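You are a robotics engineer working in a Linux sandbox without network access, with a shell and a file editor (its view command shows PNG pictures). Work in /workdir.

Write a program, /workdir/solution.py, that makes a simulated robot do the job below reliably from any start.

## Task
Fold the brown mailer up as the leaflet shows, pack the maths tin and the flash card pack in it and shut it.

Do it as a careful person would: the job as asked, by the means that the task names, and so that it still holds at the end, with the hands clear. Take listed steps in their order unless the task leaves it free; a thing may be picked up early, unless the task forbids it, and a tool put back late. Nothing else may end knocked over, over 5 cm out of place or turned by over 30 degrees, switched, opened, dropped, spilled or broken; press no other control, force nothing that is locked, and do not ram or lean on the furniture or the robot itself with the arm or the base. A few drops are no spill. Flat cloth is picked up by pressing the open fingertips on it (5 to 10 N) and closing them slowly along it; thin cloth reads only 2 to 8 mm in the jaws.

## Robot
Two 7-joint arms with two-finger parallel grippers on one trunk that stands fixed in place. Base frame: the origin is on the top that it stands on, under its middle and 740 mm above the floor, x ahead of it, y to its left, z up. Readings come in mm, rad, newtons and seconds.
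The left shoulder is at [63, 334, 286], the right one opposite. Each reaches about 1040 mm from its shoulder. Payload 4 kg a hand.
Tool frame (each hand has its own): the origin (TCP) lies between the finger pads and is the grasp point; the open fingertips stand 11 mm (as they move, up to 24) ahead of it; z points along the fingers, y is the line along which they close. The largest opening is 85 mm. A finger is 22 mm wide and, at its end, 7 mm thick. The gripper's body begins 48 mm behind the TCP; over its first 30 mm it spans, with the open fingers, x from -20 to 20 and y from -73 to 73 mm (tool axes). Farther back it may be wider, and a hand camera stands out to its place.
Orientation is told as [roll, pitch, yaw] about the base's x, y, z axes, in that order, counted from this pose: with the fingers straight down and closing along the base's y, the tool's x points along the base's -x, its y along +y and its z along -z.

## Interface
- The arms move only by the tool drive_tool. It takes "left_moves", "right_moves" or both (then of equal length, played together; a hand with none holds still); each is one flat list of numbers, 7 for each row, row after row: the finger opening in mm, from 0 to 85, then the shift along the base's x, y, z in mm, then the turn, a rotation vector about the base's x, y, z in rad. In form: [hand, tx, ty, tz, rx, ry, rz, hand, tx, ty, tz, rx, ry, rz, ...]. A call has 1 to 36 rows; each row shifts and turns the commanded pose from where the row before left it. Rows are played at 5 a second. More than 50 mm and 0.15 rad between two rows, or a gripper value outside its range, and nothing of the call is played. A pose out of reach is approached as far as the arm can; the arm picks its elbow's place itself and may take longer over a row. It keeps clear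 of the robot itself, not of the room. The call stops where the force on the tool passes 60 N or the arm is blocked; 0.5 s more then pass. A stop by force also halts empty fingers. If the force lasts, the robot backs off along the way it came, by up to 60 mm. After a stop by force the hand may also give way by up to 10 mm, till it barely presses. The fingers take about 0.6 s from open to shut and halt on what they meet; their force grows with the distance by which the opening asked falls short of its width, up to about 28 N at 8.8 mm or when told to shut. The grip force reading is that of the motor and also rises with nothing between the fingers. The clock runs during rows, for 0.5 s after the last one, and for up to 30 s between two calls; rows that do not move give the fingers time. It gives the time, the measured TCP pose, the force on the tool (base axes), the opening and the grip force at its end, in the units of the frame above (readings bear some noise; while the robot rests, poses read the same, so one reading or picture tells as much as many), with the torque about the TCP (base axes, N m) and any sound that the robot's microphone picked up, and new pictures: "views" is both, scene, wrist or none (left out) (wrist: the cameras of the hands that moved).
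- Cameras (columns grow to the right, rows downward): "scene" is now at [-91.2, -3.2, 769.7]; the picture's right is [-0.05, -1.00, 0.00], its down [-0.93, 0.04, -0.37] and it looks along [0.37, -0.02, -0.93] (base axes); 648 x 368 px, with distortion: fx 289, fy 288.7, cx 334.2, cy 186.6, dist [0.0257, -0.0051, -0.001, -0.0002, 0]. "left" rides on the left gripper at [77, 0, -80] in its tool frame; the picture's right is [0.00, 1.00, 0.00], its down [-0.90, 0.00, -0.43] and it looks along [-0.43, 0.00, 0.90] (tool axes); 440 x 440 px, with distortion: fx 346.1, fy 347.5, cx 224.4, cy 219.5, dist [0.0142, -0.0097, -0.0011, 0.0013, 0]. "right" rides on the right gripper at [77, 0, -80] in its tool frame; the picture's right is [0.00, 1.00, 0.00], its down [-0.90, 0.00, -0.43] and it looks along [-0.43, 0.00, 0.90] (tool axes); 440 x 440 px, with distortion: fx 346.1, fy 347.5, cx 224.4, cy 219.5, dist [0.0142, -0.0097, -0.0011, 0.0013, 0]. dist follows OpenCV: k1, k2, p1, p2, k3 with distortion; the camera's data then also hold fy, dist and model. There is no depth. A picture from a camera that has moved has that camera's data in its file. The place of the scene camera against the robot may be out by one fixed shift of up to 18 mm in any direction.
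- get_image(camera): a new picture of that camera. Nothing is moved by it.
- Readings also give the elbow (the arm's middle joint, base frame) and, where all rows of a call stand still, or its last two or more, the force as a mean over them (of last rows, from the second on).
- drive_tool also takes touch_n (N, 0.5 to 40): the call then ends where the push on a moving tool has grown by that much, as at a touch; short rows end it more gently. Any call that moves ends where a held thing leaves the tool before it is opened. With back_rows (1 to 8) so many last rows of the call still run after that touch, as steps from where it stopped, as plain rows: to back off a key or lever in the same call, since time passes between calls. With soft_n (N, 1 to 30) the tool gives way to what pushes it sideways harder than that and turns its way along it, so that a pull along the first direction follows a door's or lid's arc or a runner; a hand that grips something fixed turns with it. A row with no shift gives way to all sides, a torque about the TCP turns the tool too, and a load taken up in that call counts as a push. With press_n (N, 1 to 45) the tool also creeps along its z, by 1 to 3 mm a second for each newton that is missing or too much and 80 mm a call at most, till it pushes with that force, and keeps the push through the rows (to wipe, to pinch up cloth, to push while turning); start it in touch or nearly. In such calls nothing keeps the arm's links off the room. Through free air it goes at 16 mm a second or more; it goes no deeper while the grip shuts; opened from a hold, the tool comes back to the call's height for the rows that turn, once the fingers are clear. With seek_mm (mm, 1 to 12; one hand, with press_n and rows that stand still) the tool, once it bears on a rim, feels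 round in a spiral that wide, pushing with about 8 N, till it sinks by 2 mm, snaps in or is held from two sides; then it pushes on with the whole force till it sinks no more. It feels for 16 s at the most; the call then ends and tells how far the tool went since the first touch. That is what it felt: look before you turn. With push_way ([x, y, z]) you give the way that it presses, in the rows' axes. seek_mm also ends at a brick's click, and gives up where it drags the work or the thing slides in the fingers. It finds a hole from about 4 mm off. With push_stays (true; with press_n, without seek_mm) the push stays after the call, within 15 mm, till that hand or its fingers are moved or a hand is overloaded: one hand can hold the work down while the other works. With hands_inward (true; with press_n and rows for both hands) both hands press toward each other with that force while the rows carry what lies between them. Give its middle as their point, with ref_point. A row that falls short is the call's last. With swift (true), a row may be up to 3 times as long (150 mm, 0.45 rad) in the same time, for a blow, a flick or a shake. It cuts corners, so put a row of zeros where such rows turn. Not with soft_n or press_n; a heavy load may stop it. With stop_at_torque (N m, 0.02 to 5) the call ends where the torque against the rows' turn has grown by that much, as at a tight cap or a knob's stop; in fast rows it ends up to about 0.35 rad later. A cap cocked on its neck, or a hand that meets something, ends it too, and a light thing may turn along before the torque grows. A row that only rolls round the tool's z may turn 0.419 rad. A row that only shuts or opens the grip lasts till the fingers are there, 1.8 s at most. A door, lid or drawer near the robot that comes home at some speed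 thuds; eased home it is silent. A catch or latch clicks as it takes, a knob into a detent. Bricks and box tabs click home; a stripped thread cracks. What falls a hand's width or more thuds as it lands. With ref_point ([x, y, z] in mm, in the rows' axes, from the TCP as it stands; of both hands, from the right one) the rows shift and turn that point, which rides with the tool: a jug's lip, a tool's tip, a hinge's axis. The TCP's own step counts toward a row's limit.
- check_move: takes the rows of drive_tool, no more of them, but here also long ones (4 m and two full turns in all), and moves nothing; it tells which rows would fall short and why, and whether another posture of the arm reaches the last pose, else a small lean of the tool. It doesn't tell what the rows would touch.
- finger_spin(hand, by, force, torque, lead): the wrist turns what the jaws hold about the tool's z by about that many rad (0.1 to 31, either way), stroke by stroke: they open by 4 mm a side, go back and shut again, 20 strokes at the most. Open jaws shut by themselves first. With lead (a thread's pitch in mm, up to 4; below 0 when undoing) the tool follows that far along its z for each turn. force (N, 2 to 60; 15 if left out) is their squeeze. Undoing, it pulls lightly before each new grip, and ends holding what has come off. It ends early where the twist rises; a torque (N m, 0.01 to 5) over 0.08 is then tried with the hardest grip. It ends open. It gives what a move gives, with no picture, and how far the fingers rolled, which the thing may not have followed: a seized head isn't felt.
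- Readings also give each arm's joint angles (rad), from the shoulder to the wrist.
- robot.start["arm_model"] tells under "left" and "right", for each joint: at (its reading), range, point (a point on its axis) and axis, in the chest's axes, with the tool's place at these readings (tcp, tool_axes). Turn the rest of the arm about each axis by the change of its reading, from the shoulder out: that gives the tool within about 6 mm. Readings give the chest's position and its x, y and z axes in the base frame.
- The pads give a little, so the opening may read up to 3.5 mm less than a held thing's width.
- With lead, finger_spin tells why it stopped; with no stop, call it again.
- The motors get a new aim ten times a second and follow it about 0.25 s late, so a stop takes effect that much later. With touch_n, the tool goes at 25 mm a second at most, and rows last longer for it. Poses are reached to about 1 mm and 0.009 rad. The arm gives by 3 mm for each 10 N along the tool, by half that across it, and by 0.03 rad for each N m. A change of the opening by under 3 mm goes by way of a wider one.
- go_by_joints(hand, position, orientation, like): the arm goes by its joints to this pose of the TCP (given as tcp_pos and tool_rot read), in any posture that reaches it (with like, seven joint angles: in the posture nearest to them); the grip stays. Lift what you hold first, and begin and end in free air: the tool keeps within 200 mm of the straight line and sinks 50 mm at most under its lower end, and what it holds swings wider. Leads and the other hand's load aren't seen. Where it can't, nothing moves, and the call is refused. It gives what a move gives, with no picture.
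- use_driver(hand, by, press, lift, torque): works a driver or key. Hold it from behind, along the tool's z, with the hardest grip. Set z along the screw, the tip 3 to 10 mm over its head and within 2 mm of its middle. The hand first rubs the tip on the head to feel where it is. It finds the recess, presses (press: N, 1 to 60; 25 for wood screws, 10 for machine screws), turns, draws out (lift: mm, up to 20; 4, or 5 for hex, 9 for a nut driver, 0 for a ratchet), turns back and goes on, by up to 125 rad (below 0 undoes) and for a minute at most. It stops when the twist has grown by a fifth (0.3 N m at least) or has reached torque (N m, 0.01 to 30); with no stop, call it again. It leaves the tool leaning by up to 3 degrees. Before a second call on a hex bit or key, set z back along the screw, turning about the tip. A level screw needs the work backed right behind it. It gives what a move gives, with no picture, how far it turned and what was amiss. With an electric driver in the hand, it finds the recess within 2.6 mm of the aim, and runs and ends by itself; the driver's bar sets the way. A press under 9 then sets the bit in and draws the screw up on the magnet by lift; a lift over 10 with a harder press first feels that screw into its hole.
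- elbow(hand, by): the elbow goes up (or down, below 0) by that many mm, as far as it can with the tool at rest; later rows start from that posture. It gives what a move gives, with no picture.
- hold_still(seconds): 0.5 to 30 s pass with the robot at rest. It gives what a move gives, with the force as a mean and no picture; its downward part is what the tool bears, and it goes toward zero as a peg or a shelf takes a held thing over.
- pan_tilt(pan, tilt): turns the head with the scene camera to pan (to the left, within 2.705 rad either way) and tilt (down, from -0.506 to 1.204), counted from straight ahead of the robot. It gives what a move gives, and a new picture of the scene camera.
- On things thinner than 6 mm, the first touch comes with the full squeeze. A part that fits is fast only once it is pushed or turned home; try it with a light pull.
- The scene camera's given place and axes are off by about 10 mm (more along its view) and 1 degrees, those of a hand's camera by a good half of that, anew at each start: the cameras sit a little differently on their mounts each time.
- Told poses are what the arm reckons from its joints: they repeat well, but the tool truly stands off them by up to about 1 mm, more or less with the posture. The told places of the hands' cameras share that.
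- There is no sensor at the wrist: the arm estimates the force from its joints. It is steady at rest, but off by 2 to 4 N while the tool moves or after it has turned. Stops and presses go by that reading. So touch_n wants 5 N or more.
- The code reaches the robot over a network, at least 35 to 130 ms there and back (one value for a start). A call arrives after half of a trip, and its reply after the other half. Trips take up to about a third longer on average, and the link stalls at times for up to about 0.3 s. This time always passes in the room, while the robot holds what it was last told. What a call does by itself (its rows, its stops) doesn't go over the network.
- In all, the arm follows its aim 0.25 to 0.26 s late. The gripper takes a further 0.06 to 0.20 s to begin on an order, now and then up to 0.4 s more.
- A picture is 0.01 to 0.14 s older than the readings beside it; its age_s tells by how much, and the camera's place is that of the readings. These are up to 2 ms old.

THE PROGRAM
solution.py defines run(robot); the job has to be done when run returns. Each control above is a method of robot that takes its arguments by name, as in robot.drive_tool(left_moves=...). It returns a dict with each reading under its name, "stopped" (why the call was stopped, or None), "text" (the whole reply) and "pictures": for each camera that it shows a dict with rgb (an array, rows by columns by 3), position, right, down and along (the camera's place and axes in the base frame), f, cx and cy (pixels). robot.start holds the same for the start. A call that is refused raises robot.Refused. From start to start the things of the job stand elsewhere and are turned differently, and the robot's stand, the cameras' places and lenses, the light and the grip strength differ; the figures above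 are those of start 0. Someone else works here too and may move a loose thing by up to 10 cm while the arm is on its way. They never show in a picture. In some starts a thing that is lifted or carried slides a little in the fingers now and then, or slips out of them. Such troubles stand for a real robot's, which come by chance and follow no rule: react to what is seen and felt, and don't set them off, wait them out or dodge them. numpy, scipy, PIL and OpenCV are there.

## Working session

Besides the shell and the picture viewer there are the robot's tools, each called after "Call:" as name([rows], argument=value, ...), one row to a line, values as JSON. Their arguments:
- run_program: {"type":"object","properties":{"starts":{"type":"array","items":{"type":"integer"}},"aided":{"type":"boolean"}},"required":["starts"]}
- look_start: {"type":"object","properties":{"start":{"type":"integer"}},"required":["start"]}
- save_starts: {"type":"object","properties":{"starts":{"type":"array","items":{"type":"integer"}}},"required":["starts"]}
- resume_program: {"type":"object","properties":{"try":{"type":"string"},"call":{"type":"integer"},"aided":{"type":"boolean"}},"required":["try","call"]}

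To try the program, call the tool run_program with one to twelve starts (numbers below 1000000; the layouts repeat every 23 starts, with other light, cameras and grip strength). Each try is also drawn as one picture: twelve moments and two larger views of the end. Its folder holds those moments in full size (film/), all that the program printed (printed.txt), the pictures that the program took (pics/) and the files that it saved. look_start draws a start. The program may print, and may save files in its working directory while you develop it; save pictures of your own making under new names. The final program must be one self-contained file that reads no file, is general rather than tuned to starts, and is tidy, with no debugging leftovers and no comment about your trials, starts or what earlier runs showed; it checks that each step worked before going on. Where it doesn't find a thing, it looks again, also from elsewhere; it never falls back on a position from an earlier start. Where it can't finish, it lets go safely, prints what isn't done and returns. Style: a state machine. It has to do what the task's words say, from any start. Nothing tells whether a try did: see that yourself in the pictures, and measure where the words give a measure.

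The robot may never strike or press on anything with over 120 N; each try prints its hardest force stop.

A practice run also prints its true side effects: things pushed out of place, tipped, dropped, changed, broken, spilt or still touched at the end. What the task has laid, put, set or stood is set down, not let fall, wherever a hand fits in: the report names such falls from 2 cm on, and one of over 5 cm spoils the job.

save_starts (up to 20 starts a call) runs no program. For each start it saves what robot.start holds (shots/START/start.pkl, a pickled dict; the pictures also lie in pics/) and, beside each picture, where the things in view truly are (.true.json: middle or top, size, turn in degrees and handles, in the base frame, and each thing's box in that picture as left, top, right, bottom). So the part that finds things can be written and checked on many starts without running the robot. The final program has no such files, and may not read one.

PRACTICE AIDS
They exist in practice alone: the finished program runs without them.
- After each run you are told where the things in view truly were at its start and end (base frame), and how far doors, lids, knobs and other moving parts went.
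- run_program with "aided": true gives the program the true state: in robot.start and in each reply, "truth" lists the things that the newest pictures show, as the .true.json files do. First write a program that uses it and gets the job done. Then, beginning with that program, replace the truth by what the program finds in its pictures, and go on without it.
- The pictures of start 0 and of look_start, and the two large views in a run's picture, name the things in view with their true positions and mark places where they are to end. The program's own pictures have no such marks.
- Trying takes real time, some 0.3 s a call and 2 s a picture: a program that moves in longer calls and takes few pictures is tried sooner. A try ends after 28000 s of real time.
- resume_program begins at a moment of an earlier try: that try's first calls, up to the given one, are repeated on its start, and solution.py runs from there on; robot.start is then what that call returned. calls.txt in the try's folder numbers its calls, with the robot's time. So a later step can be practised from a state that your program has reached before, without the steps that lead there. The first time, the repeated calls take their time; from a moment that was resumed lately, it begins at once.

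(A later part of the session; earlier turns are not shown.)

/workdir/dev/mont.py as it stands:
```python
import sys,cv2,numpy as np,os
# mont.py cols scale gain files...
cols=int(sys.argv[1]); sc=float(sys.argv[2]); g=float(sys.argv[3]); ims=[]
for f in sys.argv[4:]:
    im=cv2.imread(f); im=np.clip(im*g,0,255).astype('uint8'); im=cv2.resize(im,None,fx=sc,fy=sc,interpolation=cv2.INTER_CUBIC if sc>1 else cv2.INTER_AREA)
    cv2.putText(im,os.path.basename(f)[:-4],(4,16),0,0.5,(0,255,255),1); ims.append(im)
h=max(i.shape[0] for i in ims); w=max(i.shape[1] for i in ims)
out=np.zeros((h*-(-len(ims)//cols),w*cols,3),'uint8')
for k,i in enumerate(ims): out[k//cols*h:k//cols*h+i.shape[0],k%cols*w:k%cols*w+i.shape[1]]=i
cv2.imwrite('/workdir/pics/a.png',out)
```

Call:
run_program(starts=[15,18,19,20,22,17], aided=true)

```text
start 15: the program ran to its end; ended at 645 s after 321 calls; force stops 0; side effects: none; picture: runs/058_start15/film.png
truly, at the start (base frame, mm): brown mailer middle [234.0, 136.0, 2.0], turned 73.0 degrees; maths tin middle [150.0, -188.0, 9.0], turned 54.0 degrees; brown mailer inside top [230.0, 138.0, 3.0], turned 73.0 degrees; flash card pack middle [174.0, 518.0, 9.0], turned -172.0 degrees; brown mailer front wall middle [327.0, 108.0, 2.0], turned to 0.0 degrees (shut 90.0, open 0.0); brown mailer right front ear middle [366.0, 237.0, 2.0], turned to -0.0 degrees (shut 90.0, open 0.0); leaflet middle [-145.0, 540.0, 133.0], turned 93.0 degrees; brown mailer left front ear middle [287.0, -21.0, 2.0], turned to -0.0 degrees (shut 90.0, open 0.0); brown mailer right outer wall middle [275.0, 270.0, 2.0], turned to 0.0 degrees (shut 90.0, open 0.0); brown mailer left outer wall middle [193.0, 2.0, 2.0], turned to 0.0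 degrees (shut 90.0, open 0.0); brown mailer right wall top middle [285.0, 304.0, 2.0], turned to 0.0 degrees (shut 90.0, open 0.0); brown mailer left wall top middle [183.0, -31.0, 2.0], turned to 0.0 degrees (shut 90.0, open 0.0); brown mailer right inner wall middle [295.0, 336.0, 2.0], turned to 0.0 degrees (shut 90.0, open 0.0); brown mailer left inner wall middle [173.0, -64.0, 2.0], turned to 0.0 degrees (shut 90.0, open 0.0); brown mailer back wall middle [140.0, 165.0, 2.0], turned to -0.0 degrees (shut 90.0, open 0.0)
truly, at the end (base frame, mm): brown mailer middle [246.0, -7.0, 2.0], turned 54.0 degrees; brown mailer right wall top middle [308.0, 79.0, 65.0], turned to 82.5 degrees (shut 90.0, open 0.0); brown mailer right outer wall middle [309.0, 81.0, 33.0], turned to 89.6 degrees (shut 90.0, open 0.0); brown mailer right inner wall middle [305.0, 75.0, 34.0], turned to 96.8 degrees (shut 90.0, open 0.0); brown mailer right lid wing middle [298.0, 69.0, 44.0], turned to 103.2 degrees (shut 90.0, open 0.0); brown mailer right front ear middle [340.0, 55.0, 35.0], turned to 89.5 degrees (shut 90.0, open 0.0); brown mailer tuck flap middle [296.0, -43.0, 40.0], turned to 87.0 degrees (shut 90.0, open 0.0); brown mailer front wall middle [302.0, -47.0, 33.0], turned to 84.4 degrees (shut 90.0, open 0.0); brown mailer left front ear middle [216.0, -115.0, 35.0], turned to 89.6 degrees (shut 90.0, open 0.0); brown mailer left wall top middle [184.0, -92.0, 65.0], turned to 86.5 degrees (shut 90.0, open 0.0); brown mailer left lid wing middle [189.0, -80.0, 43.0], turned to 101.1 degrees (shut 90.0, open 0.0); brown mailer lid middle [242.0, -4.0, 66.0], turned to 91.1 degrees (shut 90.0, open 0.0); brown mailer left inner wall middle [186.0, -89.0, 34.0],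 turned to 92.9 degrees (shut 90.0, open 0.0); brown mailer left outer wall middle [182.0, -94.0, 33.0], turned to 89.5 degrees (shut 90.0, open 0.0); brown mailer back wall middle [191.0, 33.0, 33.0], turned to 87.1 degrees (shut 90.0, open 0.0)
truly, parts that move: brown mailer front wall turns from 90 (shut) to 0 (open) degrees: 0 at the start, 0 to 89.9 on the way, 84.4 at the end; brown mailer right front ear turns from 90 (shut) to 0 (open) degrees: -0 at the start, -0 to 154.6 on the way, 89.5 at the end; brown mailer left front ear turns from 90 (shut) to 0 (open) degrees: -0 at the start, -0 to 152.2 on the way, 89.6 at the end; brown mailer right outer wall turns from 90 (shut) to 0 (open) degrees: 0 at the start, 0 to 90.4 on the way, 89.6 at the end; brown mailer left outer wall turns from 90 (shut) to 0 (open) degrees: 0 at the start, 0 to 90.4 on the way, 89.5 at the end; brown mailer right wall top turns from 90 (shut) to 0 (open) degrees: 0 at the start, 0 to 89.5 on the way, 82.5 at the end; brown mailer left wall top turns from 90 (shut) to 0 (open) degrees: 0 at the start, 0 to 88 on the way, 86.5 at the end; brown mailer right inner wall turns from 90 (shut) to 0 (open) degrees: 0 at the start, 0 to 109.8 on the way, 96.8 at the end
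Could not find the things: it found no way there; nothing moved
The mailer is folded, packed and shut.

start 18: the program ran to its end; ended at 662 s after 330 calls; force stops 1, the hardest at 60 N; side effects: none; picture: runs/058_start18/film.png
truly, at the start (base frame, mm): brown mailer middle [162.0, 145.0, 2.0], turned 101.0 degrees; maths tin middle [93.0, -162.0, 9.0], turned 15.0 degrees; brown mailer inside top [159.0, 144.0, 3.0], turned 101.0 degrees; flash card pack middle [203.0, 611.0, 9.0], turned -95.0 degrees; brown mailer left front ear middle [282.0, 30.0, 2.0], turned to -0.0 degrees (shut 90.0, open 0.0); brown mailer front wall middle [259.0, 163.0, 2.0], turned to 0.0 degrees (shut 90.0, open 0.0); brown mailer left outer wall middle [188.0, 7.0, 2.0], turned to 0.0 degrees (shut 90.0, open 0.0); brown mailer left wall top middle [195.0, -27.0, 2.0], turned to 0.0 degrees (shut 90.0, open 0.0); brown mailer left inner wall middle [201.0, -61.0, 2.0], turned to 0.0 degrees (shut 90.0, open 0.0); brown mailer left back ear middle [92.0, -5.0, 2.0], turned to 0.0 degrees (shut 90.0, open 0.0); brown mailer right front ear middle [233.0, 295.0, 2.0], turned to -0.0 degrees (shut 90.0, open 0.0); leaflet middle [-151.0, 559.0, 133.0], turned 101.0 degrees; brown mailer back wall middle [66.0, 127.0, 2.0], turned to -0.0 degrees (shut 90.0, open 0.0); brown mailer right outer wall middle [137.0, 283.0, 2.0], turned to 0.0 degrees (shut 90.0, open 0.0); brown mailer right inner wall middle [124.0, 351.0, 2.0], turned to 0.0 degrees (shut 90.0, open 0.0); brown mailer right wall top middle [130.0, 317.0, 2.0], turned to 0.0 degrees (shut 90.0, open 0.0)
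truly, at the end (base frame, mm): brown mailer middle [224.0, -1.0, 2.0], turned 54.0 degrees; brown mailer right wall top middle [287.0, 84.0, 65.0], turned to 83.3 degrees (shut 90.0, open 0.0); brown mailer right outer wall middle [289.0, 87.0, 33.0], turned to 89.6 degrees (shut 90.0, open 0.0); brown mailer right front ear middle [318.0, 60.0, 35.0], turned to 89.5 degrees (shut 90.0, open 0.0); brown mailer right inner wall middle [284.0, 81.0, 34.0], turned to 96.0 degrees (shut 90.0, open 0.0); brown mailer right lid wing middle [276.0, 75.0, 43.0], turned to 103.2 degrees (shut 90.0, open 0.0); brown mailer front wall middle [280.0, -42.0, 33.0], turned to 84.5 degrees (shut 90.0, open 0.0); brown mailer tuck flap middle [274.0, -38.0, 39.0], turned to 86.7 degrees (shut 90.0, open 0.0); brown mailer left front ear middle [194.0, -109.0, 35.0], turned to 89.5 degrees (shut 90.0, open 0.0); brown mailer left wall top middle [162.0, -85.0, 65.0], turned to 88.1 degrees (shut 90.0, open 0.0); brown mailer lid middle [220.0, 2.0, 66.0], turned to 91.6 degrees (shut 90.0, open 0.0); brown mailer left lid wing middle [167.0, -73.0, 43.0], turned to 101.2 degrees (shut 90.0, open 0.0); brown mailer left inner wall middle [164.0, -82.0, 34.0], turned to 91.2 degrees (shut 90.0, open 0.0); brown mailer left outer wall middle [160.0, -88.0, 33.0], turned to 89.5 degrees (shut 90.0, open 0.0); brown mailer back wall middle [169.0, 40.0, 33.0], turned to 87.1 degrees (shut 90.0, open 0.0)
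truly, parts that move: brown mailer left front ear turns from 90 (shut) to 0 (open) degrees: -0 at the start, -0 to 152.3 on the way, 89.5 at the end; brown mailer front wall turns from 90 (shut) to 0 (open) degrees: 0 at the start, 0 to 90.3 on the way, 84.5 at the end; brown mailer left outer wall turns from 90 (shut) to 0 (open) degrees: 0 at the start, -0.2 to 90.4 on the way, 89.5 at the end; brown mailer left wall top turns from 90 (shut) to 0 (open) degrees: 0 at the start, 0 to 98.7 on the way, 88.1 at the end; brown mailer left inner wall turns from 90 (shut) to 0 (open) degrees: 0 at the start, 0 to 110 on the way, 91.2 at the end; brown mailer left back ear turns from 90 (shut) to 0 (open) degrees: 0 at the start, -0.7 to 145.6 on the way, 89.6 at the end; brown mailer right front ear turns from 90 (shut) to 0 (open) degrees: -0 at the start, -0 to 151.7 on the way, 89.5 at the end; brown mailer back wall turns from 90 (shut) to 0 (open) degrees: -0 at the start, -0 to 134.8 on the way, 87.1 at the end
Could not raise the front wall: stopped in row 3 (right hand): the force on the tool passed its limit at 60 N (the readings are from after the stop); the commanded pose is now the measured one
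The mailer is folded, packed and shut.

start 19: the program ran to its end; ended at 673 s after 328 calls; force stops 0; side effects: none; picture: runs/058_start19/film.png
truly, at the start (base frame, mm): brown mailer middle [191.0, 99.0, 2.0], turned 113.0 degrees; maths tin middle [40.0, -178.0, 9.0], turned -178.0 degrees; brown mailer inside top [187.0, 97.0, 3.0], turned 113.0 degrees; flash card pack middle [227.0, 430.0, 9.0], turned 7.0 degrees; brown mailer left front ear middle [333.0, 13.0, 2.0], turned to -0.0 degrees (shut 90.0, open 0.0); brown mailer front wall middle [281.0, 138.0, 2.0], turned to 0.0 degrees (shut 90.0, open 0.0); brown mailer left outer wall middle [247.0, -30.0, 2.0], turned to 0.0 degrees (shut 90.0, open 0.0); brown mailer left wall top middle [260.0, -62.0, 2.0], turned to 0.0 degrees (shut 90.0, open 0.0); brown mailer left inner wall middle [274.0, -93.0, 2.0], turned to 0.0 degrees (shut 90.0, open 0.0); brown mailer left back ear middle [156.0, -63.0, 2.0], turned to 0.0 degrees (shut 90.0, open 0.0); brown mailer right front ear middle [226.0, 261.0, 2.0], turned to -0.0 degrees (shut 90.0, open 0.0); brown mailer back wall middle [101.0, 60.0, 2.0], turned to -0.0 degrees (shut 90.0, open 0.0); brown mailer right outer wall middle [135.0, 227.0, 2.0], turned to 0.0 degrees (shut 90.0, open 0.0); brown mailer right wall top middle [121.0, 259.0, 2.0], turned to 0.0 degrees (shut 90.0, open 0.0)
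truly, at the end (base frame, mm): brown mailer middle [243.0, -4.0, 2.0], turned 54.0 degrees; brown mailer right wall top middle [305.0, 81.0, 65.0], turned to 82.4 degrees (shut 90.0, open 0.0); brown mailer right outer wall middle [307.0, 84.0, 33.0], turned to 89.6 degrees (shut 90.0, open 0.0); brown mailer right inner wall middle [302.0, 78.0, 34.0], turned to 96.9 degrees (shut 90.0, open 0.0); brown mailer right lid wing middle [294.0, 71.0, 43.0], turned to 103.2 degrees (shut 90.0, open 0.0); brown mailer right front ear middle [337.0, 57.0, 35.0], turned to 89.5 degrees (shut 90.0, open 0.0); brown mailer front wall middle [299.0, -45.0, 33.0], turned to 84.3 degrees (shut 90.0, open 0.0); brown mailer tuck flap middle [293.0, -41.0, 39.0], turned to 86.6 degrees (shut 90.0, open 0.0); brown mailer left front ear middle [213.0, -112.0, 35.0], turned to 89.6 degrees (shut 90.0, open 0.0); brown mailer left wall top middle [180.0, -89.0, 65.0], turned to 86.2 degrees (shut 90.0, open 0.0); brown mailer left lid wing middle [186.0, -77.0, 43.0], turned to 101.2 degrees (shut 90.0, open 0.0); brown mailer lid middle [239.0, -1.0, 66.0], turned to 91.8 degrees (shut 90.0, open 0.0); brown mailer left inner wall middle [183.0, -86.0, 34.0], turned to 93.1 degrees (shut 90.0, open 0.0); brown mailer left outer wall middle [178.0, -92.0, 33.0], turned to 89.5 degrees (shut 90.0, open 0.0); brown mailer back wall middle [188.0, 36.0, 33.0], turned to 87.2 degrees (shut 90.0, open 0.0)
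truly, parts that move: brown mailer left front ear turns from 90 (shut) to 0 (open) degrees: -0 at the start, -0 to 152 on the way, 89.6 at the end; brown mailer front wall turns from 90 (shut) to 0 (open) degrees: 0 at the start, 0 to 90.1 on the way, 84.3 at the end; brown mailer left outer wall turns from 90 (shut) to 0 (open) degrees: 0 at the start, 0 to 90.4 on the way, 89.5 at the end; brown mailer left wall top turns from 90 (shut) to 0 (open) degrees: 0 at the start, 0 to 99.2 on the way, 86.2 at the end; brown mailer left inner wall turns from 90 (shut) to 0 (open) degrees: 0 at the start, 0 to 109.8 on the way, 93.1 at the end; brown mailer left back ear turns from 90 (shut) to 0 (open) degrees: 0 at the start, -0.3 to 146.7 on the way, 89.6 at the end; brown mailer right front ear turns from 90 (shut) to 0 (open) degrees: -0 at the start, -0 to 152.9 on the way, 89.5 at the end; brown mailer back wall turns from 90 (shut) to 0 (open) degrees: -0 at the start, -0 to 134.3 on the way, 87.2 at the end
Could not make room: stopped in row 16 (left hand): the held thing left the tool; the commanded pose is now the measured one
The mailer is folded, packed and shut.

start 20: the program ran to its end; ended at 246 s after 112 calls; force stops 0; side effects: none; picture: runs/058_start20/film.png
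truly, at the start (base frame, mm): brown mailer middle [219.0, -6.0, 2.0], turned 114.0 degrees; maths tin middle [195.0, -356.0, 9.0], turned -128.0 degrees; brown mailer inside top [215.0, -8.0, 3.0], turned 114.0 degrees; flash card pack middle [234.0, 364.0, 9.0], turned 91.0 degrees; brown mailer left inner wall middle [304.0, -198.0, 2.0], turned to 0.0 degrees (shut 90.0, open 0.0); brown mailer left front ear middle [362.0, -90.0, 2.0], turned to -0.0 degrees (shut 90.0, open 0.0); brown mailer left wall top middle [290.0, -166.0, 2.0], turned to 0.0 degrees (shut 90.0, open 0.0); brown mailer left outer wall middle [276.0, -134.0, 2.0], turned to 0.0 degrees (shut 90.0, open 0.0); brown mailer front wall middle [308.0, 33.0, 2.0], turned to 0.0 degrees (shut 90.0, open 0.0); brown mailer right front ear middle [252.0, 156.0, 2.0], turned to -0.0 degrees (shut 90.0, open 0.0); brown mailer left back ear middle [185.0, -169.0, 2.0], turned to 0.0 degrees (shut 90.0, open 0.0); brown mailer right outer wall middle [162.0, 121.0, 2.0], turned to 0.0 degrees (shut 90.0, open 0.0); brown mailer right wall top middle [148.0, 153.0, 2.0], turned to 0.0 degrees (shut 90.0, open 0.0); brown mailer right inner wall middle [134.0, 185.0, 2.0], turned to 0.0 degrees (shut 90.0, open 0.0)
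truly, at the end (base frame, mm): brown mailer middle [219.0, -6.0, 2.0], turned 114.0 degrees; maths tin middle [195.0, -356.0, 9.0], turned -128.0 degrees; brown mailer inside top [215.0, -8.0, 3.0], turned 114.0 degrees; flash card pack middle [234.0, 364.0, 9.0], turned 91.0 degrees
truly, parts that move: brown mailer left inner wall turns from 90 (shut) to 0 (open) degrees: 0 at the start, 0 to 0 on the way, 0 at the end; brown mailer left front ear turns from 90 (shut) to 0 (open) degrees: -0 at the start, -0 to -0 on the way, -0 at the end; brown mailer left wall top turns from 90 (shut) to 0 (open) degrees: 0 at the start, 0 to 0 on the way, 0 at the end; brown mailer left outer wall turns from 90 (shut) to 0 (open) degrees: 0 at the start, 0 to 0 on the way, 0 at the end; brown mailer front wall turns from 90 (shut) to 0 (open) degrees: 0 at the start, 0 to 0 on the way, 0 at the end; brown mailer right front ear turns from 90 (shut) to 0 (open) degrees: -0 at the start, -0 to -0 on the way, -0 at the end; brown mailer left back ear turns from 90 (shut) to 0 (open) degrees: 0 at the start, 0 to 0 on the way, 0 at the end; brown mailer right outer wall turns from 90 (shut) to 0 (open) degrees: 0 at the start, 0 to 0 on the way, 0 at the end
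Could not find the things: the pictures of the blank do not agree
Could not find the things: the pictures of the blank do not agree
Could not find the things: the pictures of the blank do not agree
Could not find the things: the pictures of the blank do not agree
Not done: find the things, make room, raise the front wall, raise the back wall, fold the right ears, raise the right wall, fold the left ears, raise the left wall, roll the right wall, roll the left wall, pack the maths tin, pack the flash cards, fold the right wing, fold the left wing and the tuck flap, shut the lid

start 22: the program ran to its end; ended at 560 s after 301 calls; force stops 0; side effects: none; picture: runs/058_start22/film.png
truly, at the start (base frame, mm): brown mailer middle [154.0, 121.0, 2.0], turned 87.0 degrees; maths tin middle [179.0, -219.0, 9.0], turned 36.0 degrees; brown mailer inside top [150.0, 122.0, 3.0], turned 87.0 degrees; flash card pack middle [201.0, 528.0, 9.0], turned -179.0 degrees; brown mailer front wall middle [252.0, 116.0, 2.0], turned to 0.0 degrees (shut 90.0, open 0.0); brown mailer left front ear middle [244.0, -18.0, 2.0], turned to -0.0 degrees (shut 90.0, open 0.0); leaflet middle [-134.0, 503.0, 133.0], turned 99.0 degrees; brown mailer right front ear middle [258.0, 251.0, 2.0], turned to -0.0 degrees (shut 90.0, open 0.0); brown mailer left outer wall middle [147.0, -18.0, 2.0], turned to 0.0 degrees (shut 90.0, open 0.0); brown mailer left wall top middle [145.0, -53.0, 2.0], turned to 0.0 degrees (shut 90.0, open 0.0); brown mailer left inner wall middle [143.0, -88.0, 2.0], turned to 0.0 degrees (shut 90.0, open 0.0); brown mailer right outer wall middle [162.0, 261.0, 2.0], turned to 0.0 degrees (shut 90.0, open 0.0)
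truly, at the end (base frame, mm): brown mailer middle [227.0, -7.0, 2.0], turned 107.0 degrees; maths tin middle [202.0, -520.0, 9.0], turned 0.0 degrees; brown mailer inside top [223.0, -8.0, 3.0], turned 107.0 degrees; brown mailer tuck flap middle [157.0, -28.0, 222.0], turned to -0.1 degrees (shut 90.0, open 0.0); brown mailer left lid wing middle [196.0, -142.0, 131.0], turned to 1.1 degrees (shut 90.0, open 0.0); brown mailer right lid wing middle [126.0, 89.0, 131.0], turned to -0.2 degrees (shut 90.0, open 0.0); brown mailer lid middle [161.0, -27.0, 129.0], turned to -1.5 degrees (shut 90.0, open 0.0); brown mailer left wall top middle [258.0, -107.0, 65.0], turned to 84.5 degrees (shut 90.0, open 0.0); brown mailer left inner wall middle [256.0, -104.0, 34.0], turned to 94.8 degrees (shut 90.0, open 0.0); brown mailer right inner wall middle [171.0, 180.0, 54.0], turned to 1.0 degrees (shut 90.0, open 0.0); brown mailer left outer wall middle [259.0, -111.0, 33.0], turned to 89.6 degrees (shut 90.0, open 0.0); brown mailer left front ear middle [296.0, -96.0, 35.0], turned to 89.6 degrees (shut 90.0, open 0.0); brown mailer right front ear middle [234.0, 109.0, 35.0], turned to 82.7 degrees (shut 90.0, open 0.0); brown mailer right back ear middle [160.0, 86.0, 32.0], turned to 84.1 degrees (shut 90.0, open 0.0); brown mailer right wall top middle [179.0, 152.0, 35.0], turned to 0.9 degrees (shut 90.0, open 0.0); brown mailer right outer wall middle [188.0, 123.0, 18.0], turned to 30.5 degrees (shut 90.0, open 0.0)
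truly, parts that move: brown mailer front wall turns from 90 (shut) to 0 (open) degrees: 0 at the start, 0 to 90.3 on the way, 84.2 at the end; brown mailer left front ear turns from 90 (shut) to 0 (open) degrees: -0 at the start, -0 to 151.5 on the way, 89.6 at the end; brown mailer right front ear turns from 90 (shut) to 0 (open) degrees: -0 at the start, -0 to 150.8 on the way, 82.7 at the end; brown mailer left outer wall turns from 90 (shut) to 0 (open) degrees: 0 at the start, 0 to 90.4 on the way, 89.6 at the end; brown mailer left wall top turns from 90 (shut) to 0 (open) degrees: 0 at the start, 0 to 98.2 on the way, 84.5 at the end; brown mailer left inner wall turns from 90 (shut) to 0 (open) degrees: 0 at the start, 0 to 109.1 on the way, 94.8 at the end; brown mailer right outer wall turns from 90 (shut) to 0 (open) degrees: 0 at the start, 0 to 83.1 on the way, 30.5 at the end; brown mailer right wall top turns from 90 (shut) to 0 (open) degrees: 0 at the start, 0 to 7.7 on the way, 0.9 at the end
Could not raise the front wall: the front wall has stayed flat
Could not roll the right wall: a pose is out of reach
Could not roll the right wall: a pose is out of reach
Could not roll the right wall: a pose is out of reach
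Could not roll the right wall: a pose is out of reach
Not done: roll the right wall, roll the left wall, pack the maths tin, pack the flash cards, fold the right wing, fold the left wing and the tuck flap, shut the lid

start 17: the program ran to its end; ended at 485 s after 266 calls; force stops 0; side effects: none; picture: runs/058_start17/film.png
truly, at the start (base frame, mm): brown mailer middle [199.0, 106.0, 2.0], turned 112.0 degrees; maths tin middle [172.0, -207.0, 9.0], turned -49.0 degrees; brown mailer inside top [195.0, 105.0, 3.0], turned 112.0 degrees; flash card pack middle [20.0, 466.0, 9.0], turned 25.0 degrees; brown mailer left front ear middle [338.0, 17.0, 2.0], turned to -0.0 degrees (shut 90.0, open 0.0); brown mailer front wall middle [290.0, 142.0, 2.0], turned to 0.0 degrees (shut 90.0, open 0.0); brown mailer left outer wall middle [250.0, -24.0, 2.0], turned to 0.0 degrees (shut 90.0, open 0.0); brown mailer left wall top middle [263.0, -56.0, 2.0], turned to 0.0 degrees (shut 90.0, open 0.0); brown mailer left inner wall middle [276.0, -88.0, 2.0], turned to 0.0 degrees (shut 90.0, open 0.0); brown mailer left back ear middle [159.0, -55.0, 2.0], turned to 0.0 degrees (shut 90.0, open 0.0); brown mailer right front ear middle [239.0, 267.0, 2.0], turned to -0.0 degrees (shut 90.0, open 0.0); brown mailer back wall middle [108.0, 70.0, 2.0], turned to -0.0 degrees (shut 90.0, open 0.0); brown mailer right outer wall middle [147.0, 237.0, 2.0], turned to 0.0 degrees (shut 90.0, open 0.0); brown mailer right wall top middle [134.0, 269.0, 2.0], turned to 0.0 degrees (shut 90.0, open 0.0); brown mailer left lid wing middle [61.0, -78.0, 2.0], turned to 0.0 degrees (shut 90.0, open 0.0); brown mailer right back ear middle [59.0, 196.0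, 2.0], turned to 0.0 degrees (shut 90.0, open 0.0)
truly, at the end (base frame, mm): brown mailer middle [224.0, 50.0, 2.0], turned 77.0 degrees; maths tin middle [249.0, 68.0, 12.0], turned -103.0 degrees; brown mailer inside top [220.0, 50.0, 3.0], turned 77.0 degrees; flash card pack middle [20.0, 466.0, 9.0], turned 25.0 degrees; brown mailer right lid wing middle [179.0, 183.0, 131.0], turned to 0.2 degrees (shut 90.0, open 0.0); brown mailer right wall top middle [247.0, 152.0, 65.0], turned to 84.8 degrees (shut 90.0, open 0.0); brown mailer right front ear middle [286.0, 143.0, 35.0], turned to 89.5 degrees (shut 90.0, open 0.0); brown mailer right outer wall middle [248.0, 155.0, 33.0], turned to 89.5 degrees (shut 90.0, open 0.0); brown mailer right inner wall middle [246.0, 148.0, 34.0], turned to 94.6 degrees (shut 90.0, open 0.0); brown mailer tuck flap middle [147.0, 67.0, 222.0], turned to -0.3 degrees (shut 90.0, open 0.0); brown mailer front wall middle [292.0, 34.0, 33.0], turned to 84.4 degrees (shut 90.0, open 0.0); brown mailer lid middle [152.0, 66.0, 129.0], turned to -0.1 degrees (shut 90.0, open 0.0); brown mailer left front ear middle [239.0, -62.0, 35.0], turned to 89.5 degrees (shut 90.0, open 0.0); brown mailer left wall top middle [200.0, -53.0, 65.0], turned to 88.5 degrees (shut 90.0, open 0.0); brown mailer left lid wing middle [126.0, -52.0, 131.0], turned to 1.1 degrees (shut 90.0, open 0.0); brown mailer left outer wall middle [200.0, -56.0, 33.0], turned to 89.5 degrees (shut 90.0, open 0.0)
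truly, parts that move: brown mailer left front ear turns from 90 (shut) to 0 (open) degrees: -0 at the start, -0 to 152.7 on the way, 89.5 at the end; brown mailer front wall turns from 90 (shut) to 0 (open) degrees: 0 at the start, 0 to 90.8 on the way, 84.4 at the end; brown mailer left outer wall turns from 90 (shut) to 0 (open) degrees: 0 at the start, -0.1 to 90.4 on the way, 89.5 at the end; brown mailer left wall top turns from 90 (shut) to 0 (open) degrees: 0 at the start, 0 to 99.1 on the way, 88.5 at the end; brown mailer left inner wall turns from 90 (shut) to 0 (open) degrees: 0 at the start, 0 to 109.5 on the way, 90.8 at the end; brown mailer left back ear turns from 90 (shut) to 0 (open) degrees: 0 at the start, -1 to 144.8 on the way, 89.6 at the end; brown mailer right front ear turns from 90 (shut) to 0 (open) degrees: -0 at the start, -0 to 150.6 on the way, 89.5 at the end; brown mailer back wall turns from 90 (shut) to 0 (open) degrees: -0 at the start, -0 to 135 on the way, 86.9 at the end
Could not pack the maths tin: no hand can move the maths tin
Could not pack the maths tin: no hand can move the maths tin
Could not pack the maths tin: no hand can move the maths tin
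Could not pack the maths tin: no hand can move the maths tin
Not done: pack the maths tin, pack the flash cards, fold the right wing, fold the left wing and the tuck flap, shut the lid
```

```bash
cd /workdir; for d in runs/058_*; do echo "## $d"; grep '!!' $d/log.txt | grep -v "left the tool" | cut -c1-200; grep LOOK $d/log.txt | tail -1 | cut -c1-330; done
```

```text
## runs/058_start15
20 !! refused go_by_joints survey:947 it found no way there; nothing moved
321 LOOK 3 0.97 246,-6,-36 err 0,1,0 front=84/84 back=89/87 lid=90/91 tuck=88/87 feL=86/90 beL=83/90 oL=90/90 tL=81/82 iL=98/97 wL=101/103 feR=85/90 beR=86 oR=92/90 tR=81/86 iR=98/93 wR=101/101
## runs/058_start17
260 LOOK 1 1.00 224,49,-13 err 0,-1,0 front=86/84 back=87 feL=90/90 beL=90/90 oL=88/90 tL=81/85 iL=98/95 feR=88/90 beR=90 oR=88/90 tR=81/88 iR=98
## runs/058_start18
57 !! raise_front:1012 stopped in row 3 (right hand): the force on the tool passed its limit at 60 N (the readings are from after the stop); the commanded pose is now the measured one
330 LOOK 3 0.97 225,0,-36 err 1,1,0 front=85/84 back=87/87 lid=88/92 tuck=88/87 feL=81/90 beL=83/90 oL=91/90 tL=81/83 iL=98/96 wL=101/103 feR=87/90 beR=87 oR=88/90 tR=79/88 iR=99/91 wR=101/101
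## runs/058_start19
328 LOOK 3 0.95 242,-6,-36 err -1,-2,0 front=84/84 back=88/87 lid=87/92 tuck=88/87 feL=85/90 beL=83/90 oL=90/90 tL=82/82 iL=98/97 wL=101/103 feR=88/90 beR=88 oR=92/90 tR=81/86 iR=98/93 wR=101/101
## runs/058_start20
## runs/058_start22
193 !! squeeze:1196 right hand out of reach, approached as far as the arm can: row 1 (row 1: the arm can't take that pose from this posture; short by 0.0 mm and 0.07 rad)
227 !! squeeze:1196 right hand out of reach, approached as far as the arm can: row 1 (row 1: the arm can't take that pose from this posture; short by 0.0 mm and 0.052 rad)
261 !! squeeze:1196 right hand out of reach, approached as far as the arm can: row 1 (row 1: the arm can't take that pose from this posture; short by 0.0 mm and 0.07 rad)
295 !! squeeze:1196 right hand out of reach, approached as far as the arm can: row 1 (row 1: the arm can't take that pose from this posture; short by 0.0 mm and 0.07 rad)
285 LOOK 1 1.00 232,-8,15 err 0,3,0 front=92/90 back=87/89 feL=82/83 beL=82/82 oL=31/25 feR=82/90 beR=82 oR=87/90 tR=67/84 iR=81/96
```

```bash
cd /workdir; sed -n '1196p;1012p;947p' runs/058_start22/solution.py; awk '$1>=186 && $1<=194' runs/058_start22/log.txt | cut -c1-110; echo; sed -n '/== 2/,/== 3/p' runs/058_start22/log.txt | head -24| sed 's/ q [-0-9,]*//g' | cut -c1-100; echo;  sed -n '/== 2/,/!!/p' runs/058_start18/log.txt | sed 's/ q [-0-9,]*//g' | cut -c1-100 | head -12; echo; sed -n '/== 10/,$p' runs/058_start17/log.txt | sed 's/ q [-0-9,]*//g' | cut -c1-100 | head -36; grep -n -A14 "spot = max" src/f_job.py
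```

```text
            rig.swing(side, Pose([290, 520 * side, 300], aim(30 * side), 85))
        rig.go(side, *map(arc, (45, 60, 75, 90, 102, 80, 60, 45, 35)), arc(30, 90), arc(50, 150), step=12)
            rig.grip(side, opening)
186 . 358.7 dr wipe_over:1179 r p 270,-158,120 F -1,-6,-4 w 49.6 q -6,18,-20,139,-39,30,37 
187 . 363.3 dr wipe_over:1180 r p 255,-102,40 F -3,-1,-2 w 36.7 q 63,31,17,133,-21,20,-14 
188 . 364.3 dr squeeze:1187 r p 255,-104,42 F -1,0,-4 w 29.1 q 63,30,17,133,-21,20,-14 
189 . 365.5 dr squeeze:1187 r p 256,-108,45 F -4,2,-5 w 24.4 q 56,29,12,135,-23,18,-9 
190 . 367.2 dr squeeze:1187 r p 258,-113,47 F -1,0,-4 w 18.8 q 48,28,6,136,-25,15,-3 
191 . 368.4 dr squeeze:1189 r p 259,-117,46 F -1,-2,-5 w 9.5 q 55,28,12,136,-22,17,-8 
191 !! squeeze:1189 stopped in row 4 (left hand): the held thing left the tool; th
192 . 370.2 dr squeeze:1194 r p 257,-110,49 F -1,-7,2 w 11.5 q 70,30,23,131,-16,25,-19 click, click
193 . 372.6 dr squeeze:1196 r p 257,-109,52 F -1,-4,-4 w 15.1 q 67,29,21,132,-18,23,-17 
193 !! squeeze:1196 right hand out of reach, approached as far as the arm can: row 1 (row 1: the arm can't tak
194 . 374.6 dr let_go:878 l p 200,90,80 F -4,1,2 w 84.8 q 66,21,8,136,-7,23,-157 

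== 2 raise the front wall from call 35 t 83.1
36 . 87.9 go stand_ready:864 r p 390,-220,210 F -4,-3,-2 w 85.1 
37 . 91.0 go stand_ready:864 l p 390,220,210 F -4,3,2 w 85.1 
40 LOOK 3 0.97 155,121,-3 err 1,0,0
41 . 95.4 dr raise_front:998 r p 148,85,35 F -2,-2,-2 w 0.0 
42 LOOK 1 1.00 155,120,-3 err 1,-1,0
43 . 97.5 dr raise_front:1001 r p 148,85,28 F -5,-6,16 w 0.0 
44 . 99.8 dr raise_front:1002 l p 307,122,99 F -5,2,2 w 59.9 
46 LOOK 2 0.93 156,121,-3 err 2,0,0
47 . 101.4 dr raise_front:1005 l p 307,124,25 F -4,1,2 w 59.9 
48 . 103.8 dr raise_front:1007 l p 297,123,20 F 4,0,5 w 59.9 
49 . 109.0 dr raise_front:1008 l p 302,129,24 F -2,1,1 w 59.9 
50 . 111.0 dr raise_front:1011 l p 285,126,35 F -5,0,0 w 59.9 
51 . 117.0 dr raise_front:1012 l p 338,123,125 F -6,1,0 w 59.9 
52 . 118.2 dr raise_front:1013 r p 148,84,132 F -2,-1,-2 w 0.0 
53 . 122.0 dr stand_ready:863 r p 390,-220,210 F -3,-2,-1 w 85.1 
54 . 124.2 dr stand_ready:863 l p 390,220,210 F -6,0,2 w 85.1 
55 . 125.6 go stand_ready:864 l p 390,220,210 F -4,1,0 w 85.1 
58 LOOK 3 0.98 150,122,-2 err 1,0,-1 front=5/5
59 . 128.9 dr let_go:878 l p 390,220,210 F -4,0,2 w 85.1 
60 . 130.5 dr let_go:878 l p 416,258,288 F -5,1,1 w 85.1 
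61 . 131.3 dr let_go:878 l p 416,257,288 F -6,2,2 w 85.1 
62 . 133.2 dr let_go:878 r p 389,-221,210 F -3,-2,-2 w 85.1 
63 . 134.8 dr let_go:878 r p 416,-258,288 F -3,-2,-2 w 85.1 

== 2 raise the front wall from call 41 t 91.1
42 . 95.7 go stand_ready:864 r p 390,-219,209 F 0,-5,-2 w 85.2 
43 . 98.8 go stand_ready:864 l p 390,220,210 F 1,-1,1 w 85.2 
46 LOOK 3 0.95 162,145,11 err 0,0,0
47 . 102.8 dr raise_front:998 r p 164,109,35 F 1,-4,-1 w 0.0 
48 LOOK 1 0.98 162,145,11 err 0,0,0
49 . 104.8 dr raise_front:1001 r p 164,109,29 F 0,-7,16 w 0.0 
50 . 107.0 dr raise_front:1002 l p 309,183,100 F 2,-3,3 w 59.6 
52 LOOK 2 0.94 162,146,10 err -1,1,-1
53 . 108.5 dr raise_front:1005 l p 309,184,26 F 3,-4,2 w 59.6 
54 . 110.9 dr raise_front:1007 l p 299,181,21 F 11,-3,2 w 59.6 
55 . 116.1 dr raise_front:1008 l p 302,187,24 F 3,-1,2 w 59.6 

== 10 pack the maths tin from call 208 t 409.7
209 LOOK 1 0.98 231,5,-15 err 0,-2,0 front=86/85 back=87 feL=90/90 beL=90/90 oL=87/90 tL=81/85 iL=98
210 . 414.2 go hover:1286 l p 330,650,280 F 0,-1,0 w 85.2 
211 . 419.4 go hover:1287 r p 216,-520,235 F 0,-3,0 w 85.2 
212 . hover:1290 every row is in reach
213 . 420.7 dr hover:1291 r p 216,-519,135 F 2,-5,0 w 74.4 
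215 SPOT maths True 0.81 200,-519,0,180,0 err -3,1,0,0 tilt 0
216 MOVED shift:1265 maths 203,-520,8,-180,0 > 265,-516,9,-177,0
216 . 424.9 dr shift:1265 r p 202,-520,25 F 1,-4,0 w 55.2 
217 MOVED shift:1267 maths 265,-516,9,-177,0 > 250,66,85,-103,8
217 . 432.2 dr shift:1267 r p 236,6,111 F 1,-3,0 w 54.5 
218 MOVED shift:1270 maths 250,66,85,-103,8 > 249,68,37,-104,9
218 . 433.6 dr shift:1270 r p 234,8,44 F 1,-4,9 w 54.0 
219 MOVED shift:1271 maths 249,68,37,-104,9 > 249,69,32,-104,10
219 . 434.7 dr shift:1271 r p 234,8,38 F 0,-4,24 w 54.0 
220 MOVED shift:1273 maths 249,69,32,-104,10 > 249,68,12,-103,0
220 . 437.4 dr shift:1273 r p 234,8,39 F 1,-2,-1 w 68.4 
221 . 439.1 dr shift:1274 r p 233,6,149 F 4,-2,-1 w 68.4 
222 SPOT maths True 1.00 249,68,3,-103,0 err 0,0,0,0 tilt 0
223 . 440.4 dr leave:1297 r p 272,7,261 F 2,-3,-1 w 85.2 
224 LOOK 1 1.00 224,47,-13 err 0,-3,0 front=86/84 back=87/87 feL=90 beL=90 oL=86 tL=81/85 iL=98 feR=
225 . 442.2 dr let_go:878 l p 330,650,280 F 1,-1,0 w 85.2 
226 . 443.7 dr let_go:878 l p 330,650,370 F 0,0,-1 w 85.2 
227 . 444.5 dr let_go:878 l p 330,650,370 F 1,0,-1 w 85.2 
228 . 445.6 dr let_go:878 r p 272,7,260 F 1,-3,0 w 85.2 
229 . 447.2 dr let_go:878 r p 276,19,350 F 1,-4,-1 w 85.2 
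230 . 447.9 dr let_go:878 r p 276,19,350 F 1,-3,-1 w 85.2 
231 . 451.1 go stand_ready:864 r p 390,-220,210 F 4,-3,-2 w 85.2 
232 . 454.2 go stand_ready:864 l p 390,220,209 F 0,2,1 w 85.2 
235 LOOK 3 0.97 223,49,-13 err -1,-1,0 front=84/84 back=86 feL=82/90 beL=89/90 oL=90/90 tL=81/85 iL=
== 10 pack the maths tin from call 235 t 454.2
236 LOOK 1 1.00 224,49,-13 err 0,-1,0 front=86/84 back=87 feL=90/90 beL=90/90 oL=87/90 tL=81/85 iL=9
237 . 456.6 dr let_go:878 l p 390,220,209 F 1,2,0 w 85.2 
238 . 458.1 dr let_go:878 l p 416,258,288 F 0,-1,-1 w 85.2 
239 . 458.9 dr let_go:878 l p 416,257,288 F 1,0,0 w 85.2 
240 . 460.0 dr let_go:878 r p 390,-220,210 F 2,-3,0 w 85.2 
318:        spot = max(((u, v * side) for u in (-5, 5, 15) for v in (-30, 10, 50, -60, -85)),
319-                   key=lambda spot: min(8, *(gap(hand_balls(press(spot, z)), others)
320-                                             for z, others in ((0, scooping), (50, TRUNK), (100, TRUNK)))))
321-        rig.go(-side, press(spot, 100), press(spot, 12))
322-        before, box = box, self.look()
323-        require(np.linalg.norm(box.origin - before.origin) < 15, "the mailer has been moved")
324-        rig.go(-side, press(spot, -3), step=4, rest=2)
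325-        rig.go(side, scoop(1, 72, 80, 4, -0.7, -1))
326-        box = self.look(side)
327-        # The first finger wedges the edge up, so that the second gets under it.
328-        rig.go(side, *(scoop(1, 72, z, 4, -0.7, -1) for z in (30, 6)))
329-        low = -1.2 if scoop(1, 72, 0, 4, -0.7, -1).place[0] < self.table.edge else 0.5  # not to catch on the table's edge
330-        rig.go(side, *(scoop(1, out, low, 4, -0.7, -1) for out in (70, 56.5)), step=3, rest=1)
331-        rig.go(side, scoop(1, 56, 4.5, 4, 4.5, -1), scoop(1, 56, 5, 0, 4.7, -1),
332-               scoop(-1, 56, -0.5, -4, 4.7, 0),
```

```bash
cd /workdir; ls runs/058_start20/pics/*.png | head -14 | tr '\n' ' '; python3 dev/mont.py 4 0.6 1.0 $(ls runs/058_start20/pics/*.png | sed -n '2,10p'); cat dev/survey.py | head -40; for d in runs/04[358]_* runs/058*; do echo -n "${d:9} "; grep raise_front $d/log.txt | sed -n '5,7p' | awk '{printf "%s F %s | ", $8,$10}'; echo; done
```

```text
runs/058_start20/pics/000_left.png runs/058_start20/pics/000_right.png runs/058_start20/pics/000_scene.png runs/058_start20/pics/005_scene.png runs/058_start20/pics/006_scene.png runs/058_start20/pics/009_left.png runs/058_start20/pics/011_left.png runs/058_start20/pics/014_left.png runs/058_start20/pics/017_left.png runs/058_start20/pics/021_right.png runs/058_start20/pics/023_right.png runs/058_start20/pics/026_right.png runs/058_start20/pics/029_right.png runs/058_start20/pics/041_scene.png import pickle
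def log(*a):
    with open('log.txt','a') as f: print(*a,file=f)
def run(robot):
    g=Rig(robot); V=[]
    def view(c):
        v=g.view(c); V.append((c,v.picture,np.vstack([TRUNK,*map(g.arm_balls,HAND)]))); return v
    rest=lambda s:Pose([330,650*s,300],aim(50*s),85)
    for s in sorted(HAND,key=lambda s:s*g.told[s].place[1]):
        g.swing(s,rest(s)); log(g.reading['clock'],g.reading[HAND[s]+'_joint angles'],g.measured(s).place-rest(s).place)
    r=robot.pan_tilt(pan=0,tilt=1.2)
    M=Mailer(); M.state['x']=200; v=view('scene'); search(M,v,320,range(-180,180,4)); fit(M,[v],dict(x=10,y=10,yaw=4))
    for s in HAND:
        g.go(s,Pose([290,540*s,300],aim(30*s),85)); view(HAND[s])
        for h in (75*s,0,-75*s):
            g.go(s,Pose(M.frame.point([10,0,0])+[70*cos(h),70*sin(h),320],aim(h),85)); view(HAND[s]); log(g.reading['clock'],g.reading[HAND[s]+'_joint angles'],g.measured(s).place-g.told[s].place)
        g.swing(s,rest(s))
    log(robot.check_move(**g.as_moves({1:[rest(1).raised(-100)]})))
    pickle.dump(V,open('views.pkl','wb'))
start0 306,-63,20 F 4,2,-3 | 312,-65,24 F 3,-3,-4 | 303,-66,36 F 9,3,-5 | 
start2 412,150,20 F 6,-3,-1 | 416,154,22 F 2,3,-2 | 408,152,36 F 8,2,-1 | 
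start8 397,-92,20 F 13,-2,1 | 402,-97,25 F 6,-1,-1 | 394,-94,36 F 13,-5,-5 | 
start10 287,105,20 F 6,-3,3 | 292,108,24 F -1,-4,3 | 283,106,36 F 3,-5,3 | 
start11 280,33,20 F 8,-4,0 | 287,36,24 F 2,-3,0 | 276,35,35 F 7,-2,-3 | 
start13 336,98,20 F 12,-4,0 | 342,101,24 F 6,-2,-1 | 333,102,36 F 12,-5,1 | 
start17 326,168,20 F 13,5,0 | 328,174,24 F 5,2,2 | 324,167,36 F 12,3,0 | 
start21 367,29,20 F 9,10,4 | 372,27,24 F 4,4,4 | 362,25,36 F 8,7,4 | 
start9 308,-66,20 F 6,-3,1 | 314,-70,23 F -2,-4,-4 | 304,-68,35 F 3,-3,-3 | 
start1 359,-42,20 F 14,-5,1 | 363,-46,24 F 10,-6,-3 | 355,-45,36 F 16,-4,-3 | 
start12 410,142,19 F 8,2,1 | 413,148,24 F 5,1,-1 | 406,143,36 F 10,4,-1 | 
start14 345,168,20 F 10,0,-9 | 350,172,24 F 4,0,-8 | 342,170,36 F 10,-2,-8 | 
start3 391,102,20 F 6,8,2 | 393,108,24 F 3,5,1 | 387,103,36 F 11,7,0 | 
start4 333,-51,20 F 12,6,5 | 336,-57,24 F 4,7,7 | 327,-52,35 F 10,5,5 | 
start5 390,44,19 F 7,-4,-2 | 395,46,23 F 1,1,-9 | 387,46,37 F 9,-3,-7 | 
start6 357,74,19 F 20,6,-3 | 348,72,20 F 0,2,0 | (right F the | 
start7 291,52,19 F 12,5,-1 | 295,59,24 F 8,2,-5 | 286,52,35 F 11,5,-6 | 
start15 373,106,20 F 5,-1,4 | 378,109,24 F 2,-2,3 | 369,109,36 F 6,-2,3 | 
start17 327,167,19 F 12,5,1 | 328,173,24 F 5,1,2 | 322,167,35 F 12,5,0 | 
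start18 299,181,21 F 11,-3,2 | 302,187,24 F 3,-1,2 | 296,182,35 F 12,2,-1 | 
start19 316,162,20 F 10,9,-2 | 318,167,24 F 3,5,-2 | 312,161,36 F 8,7,-4 | 
start20 
start22 297,123,20 F 4,0,5 | 302,129,24 F -2,1,1 | 285,126,35 F -5,0,0 | 
```

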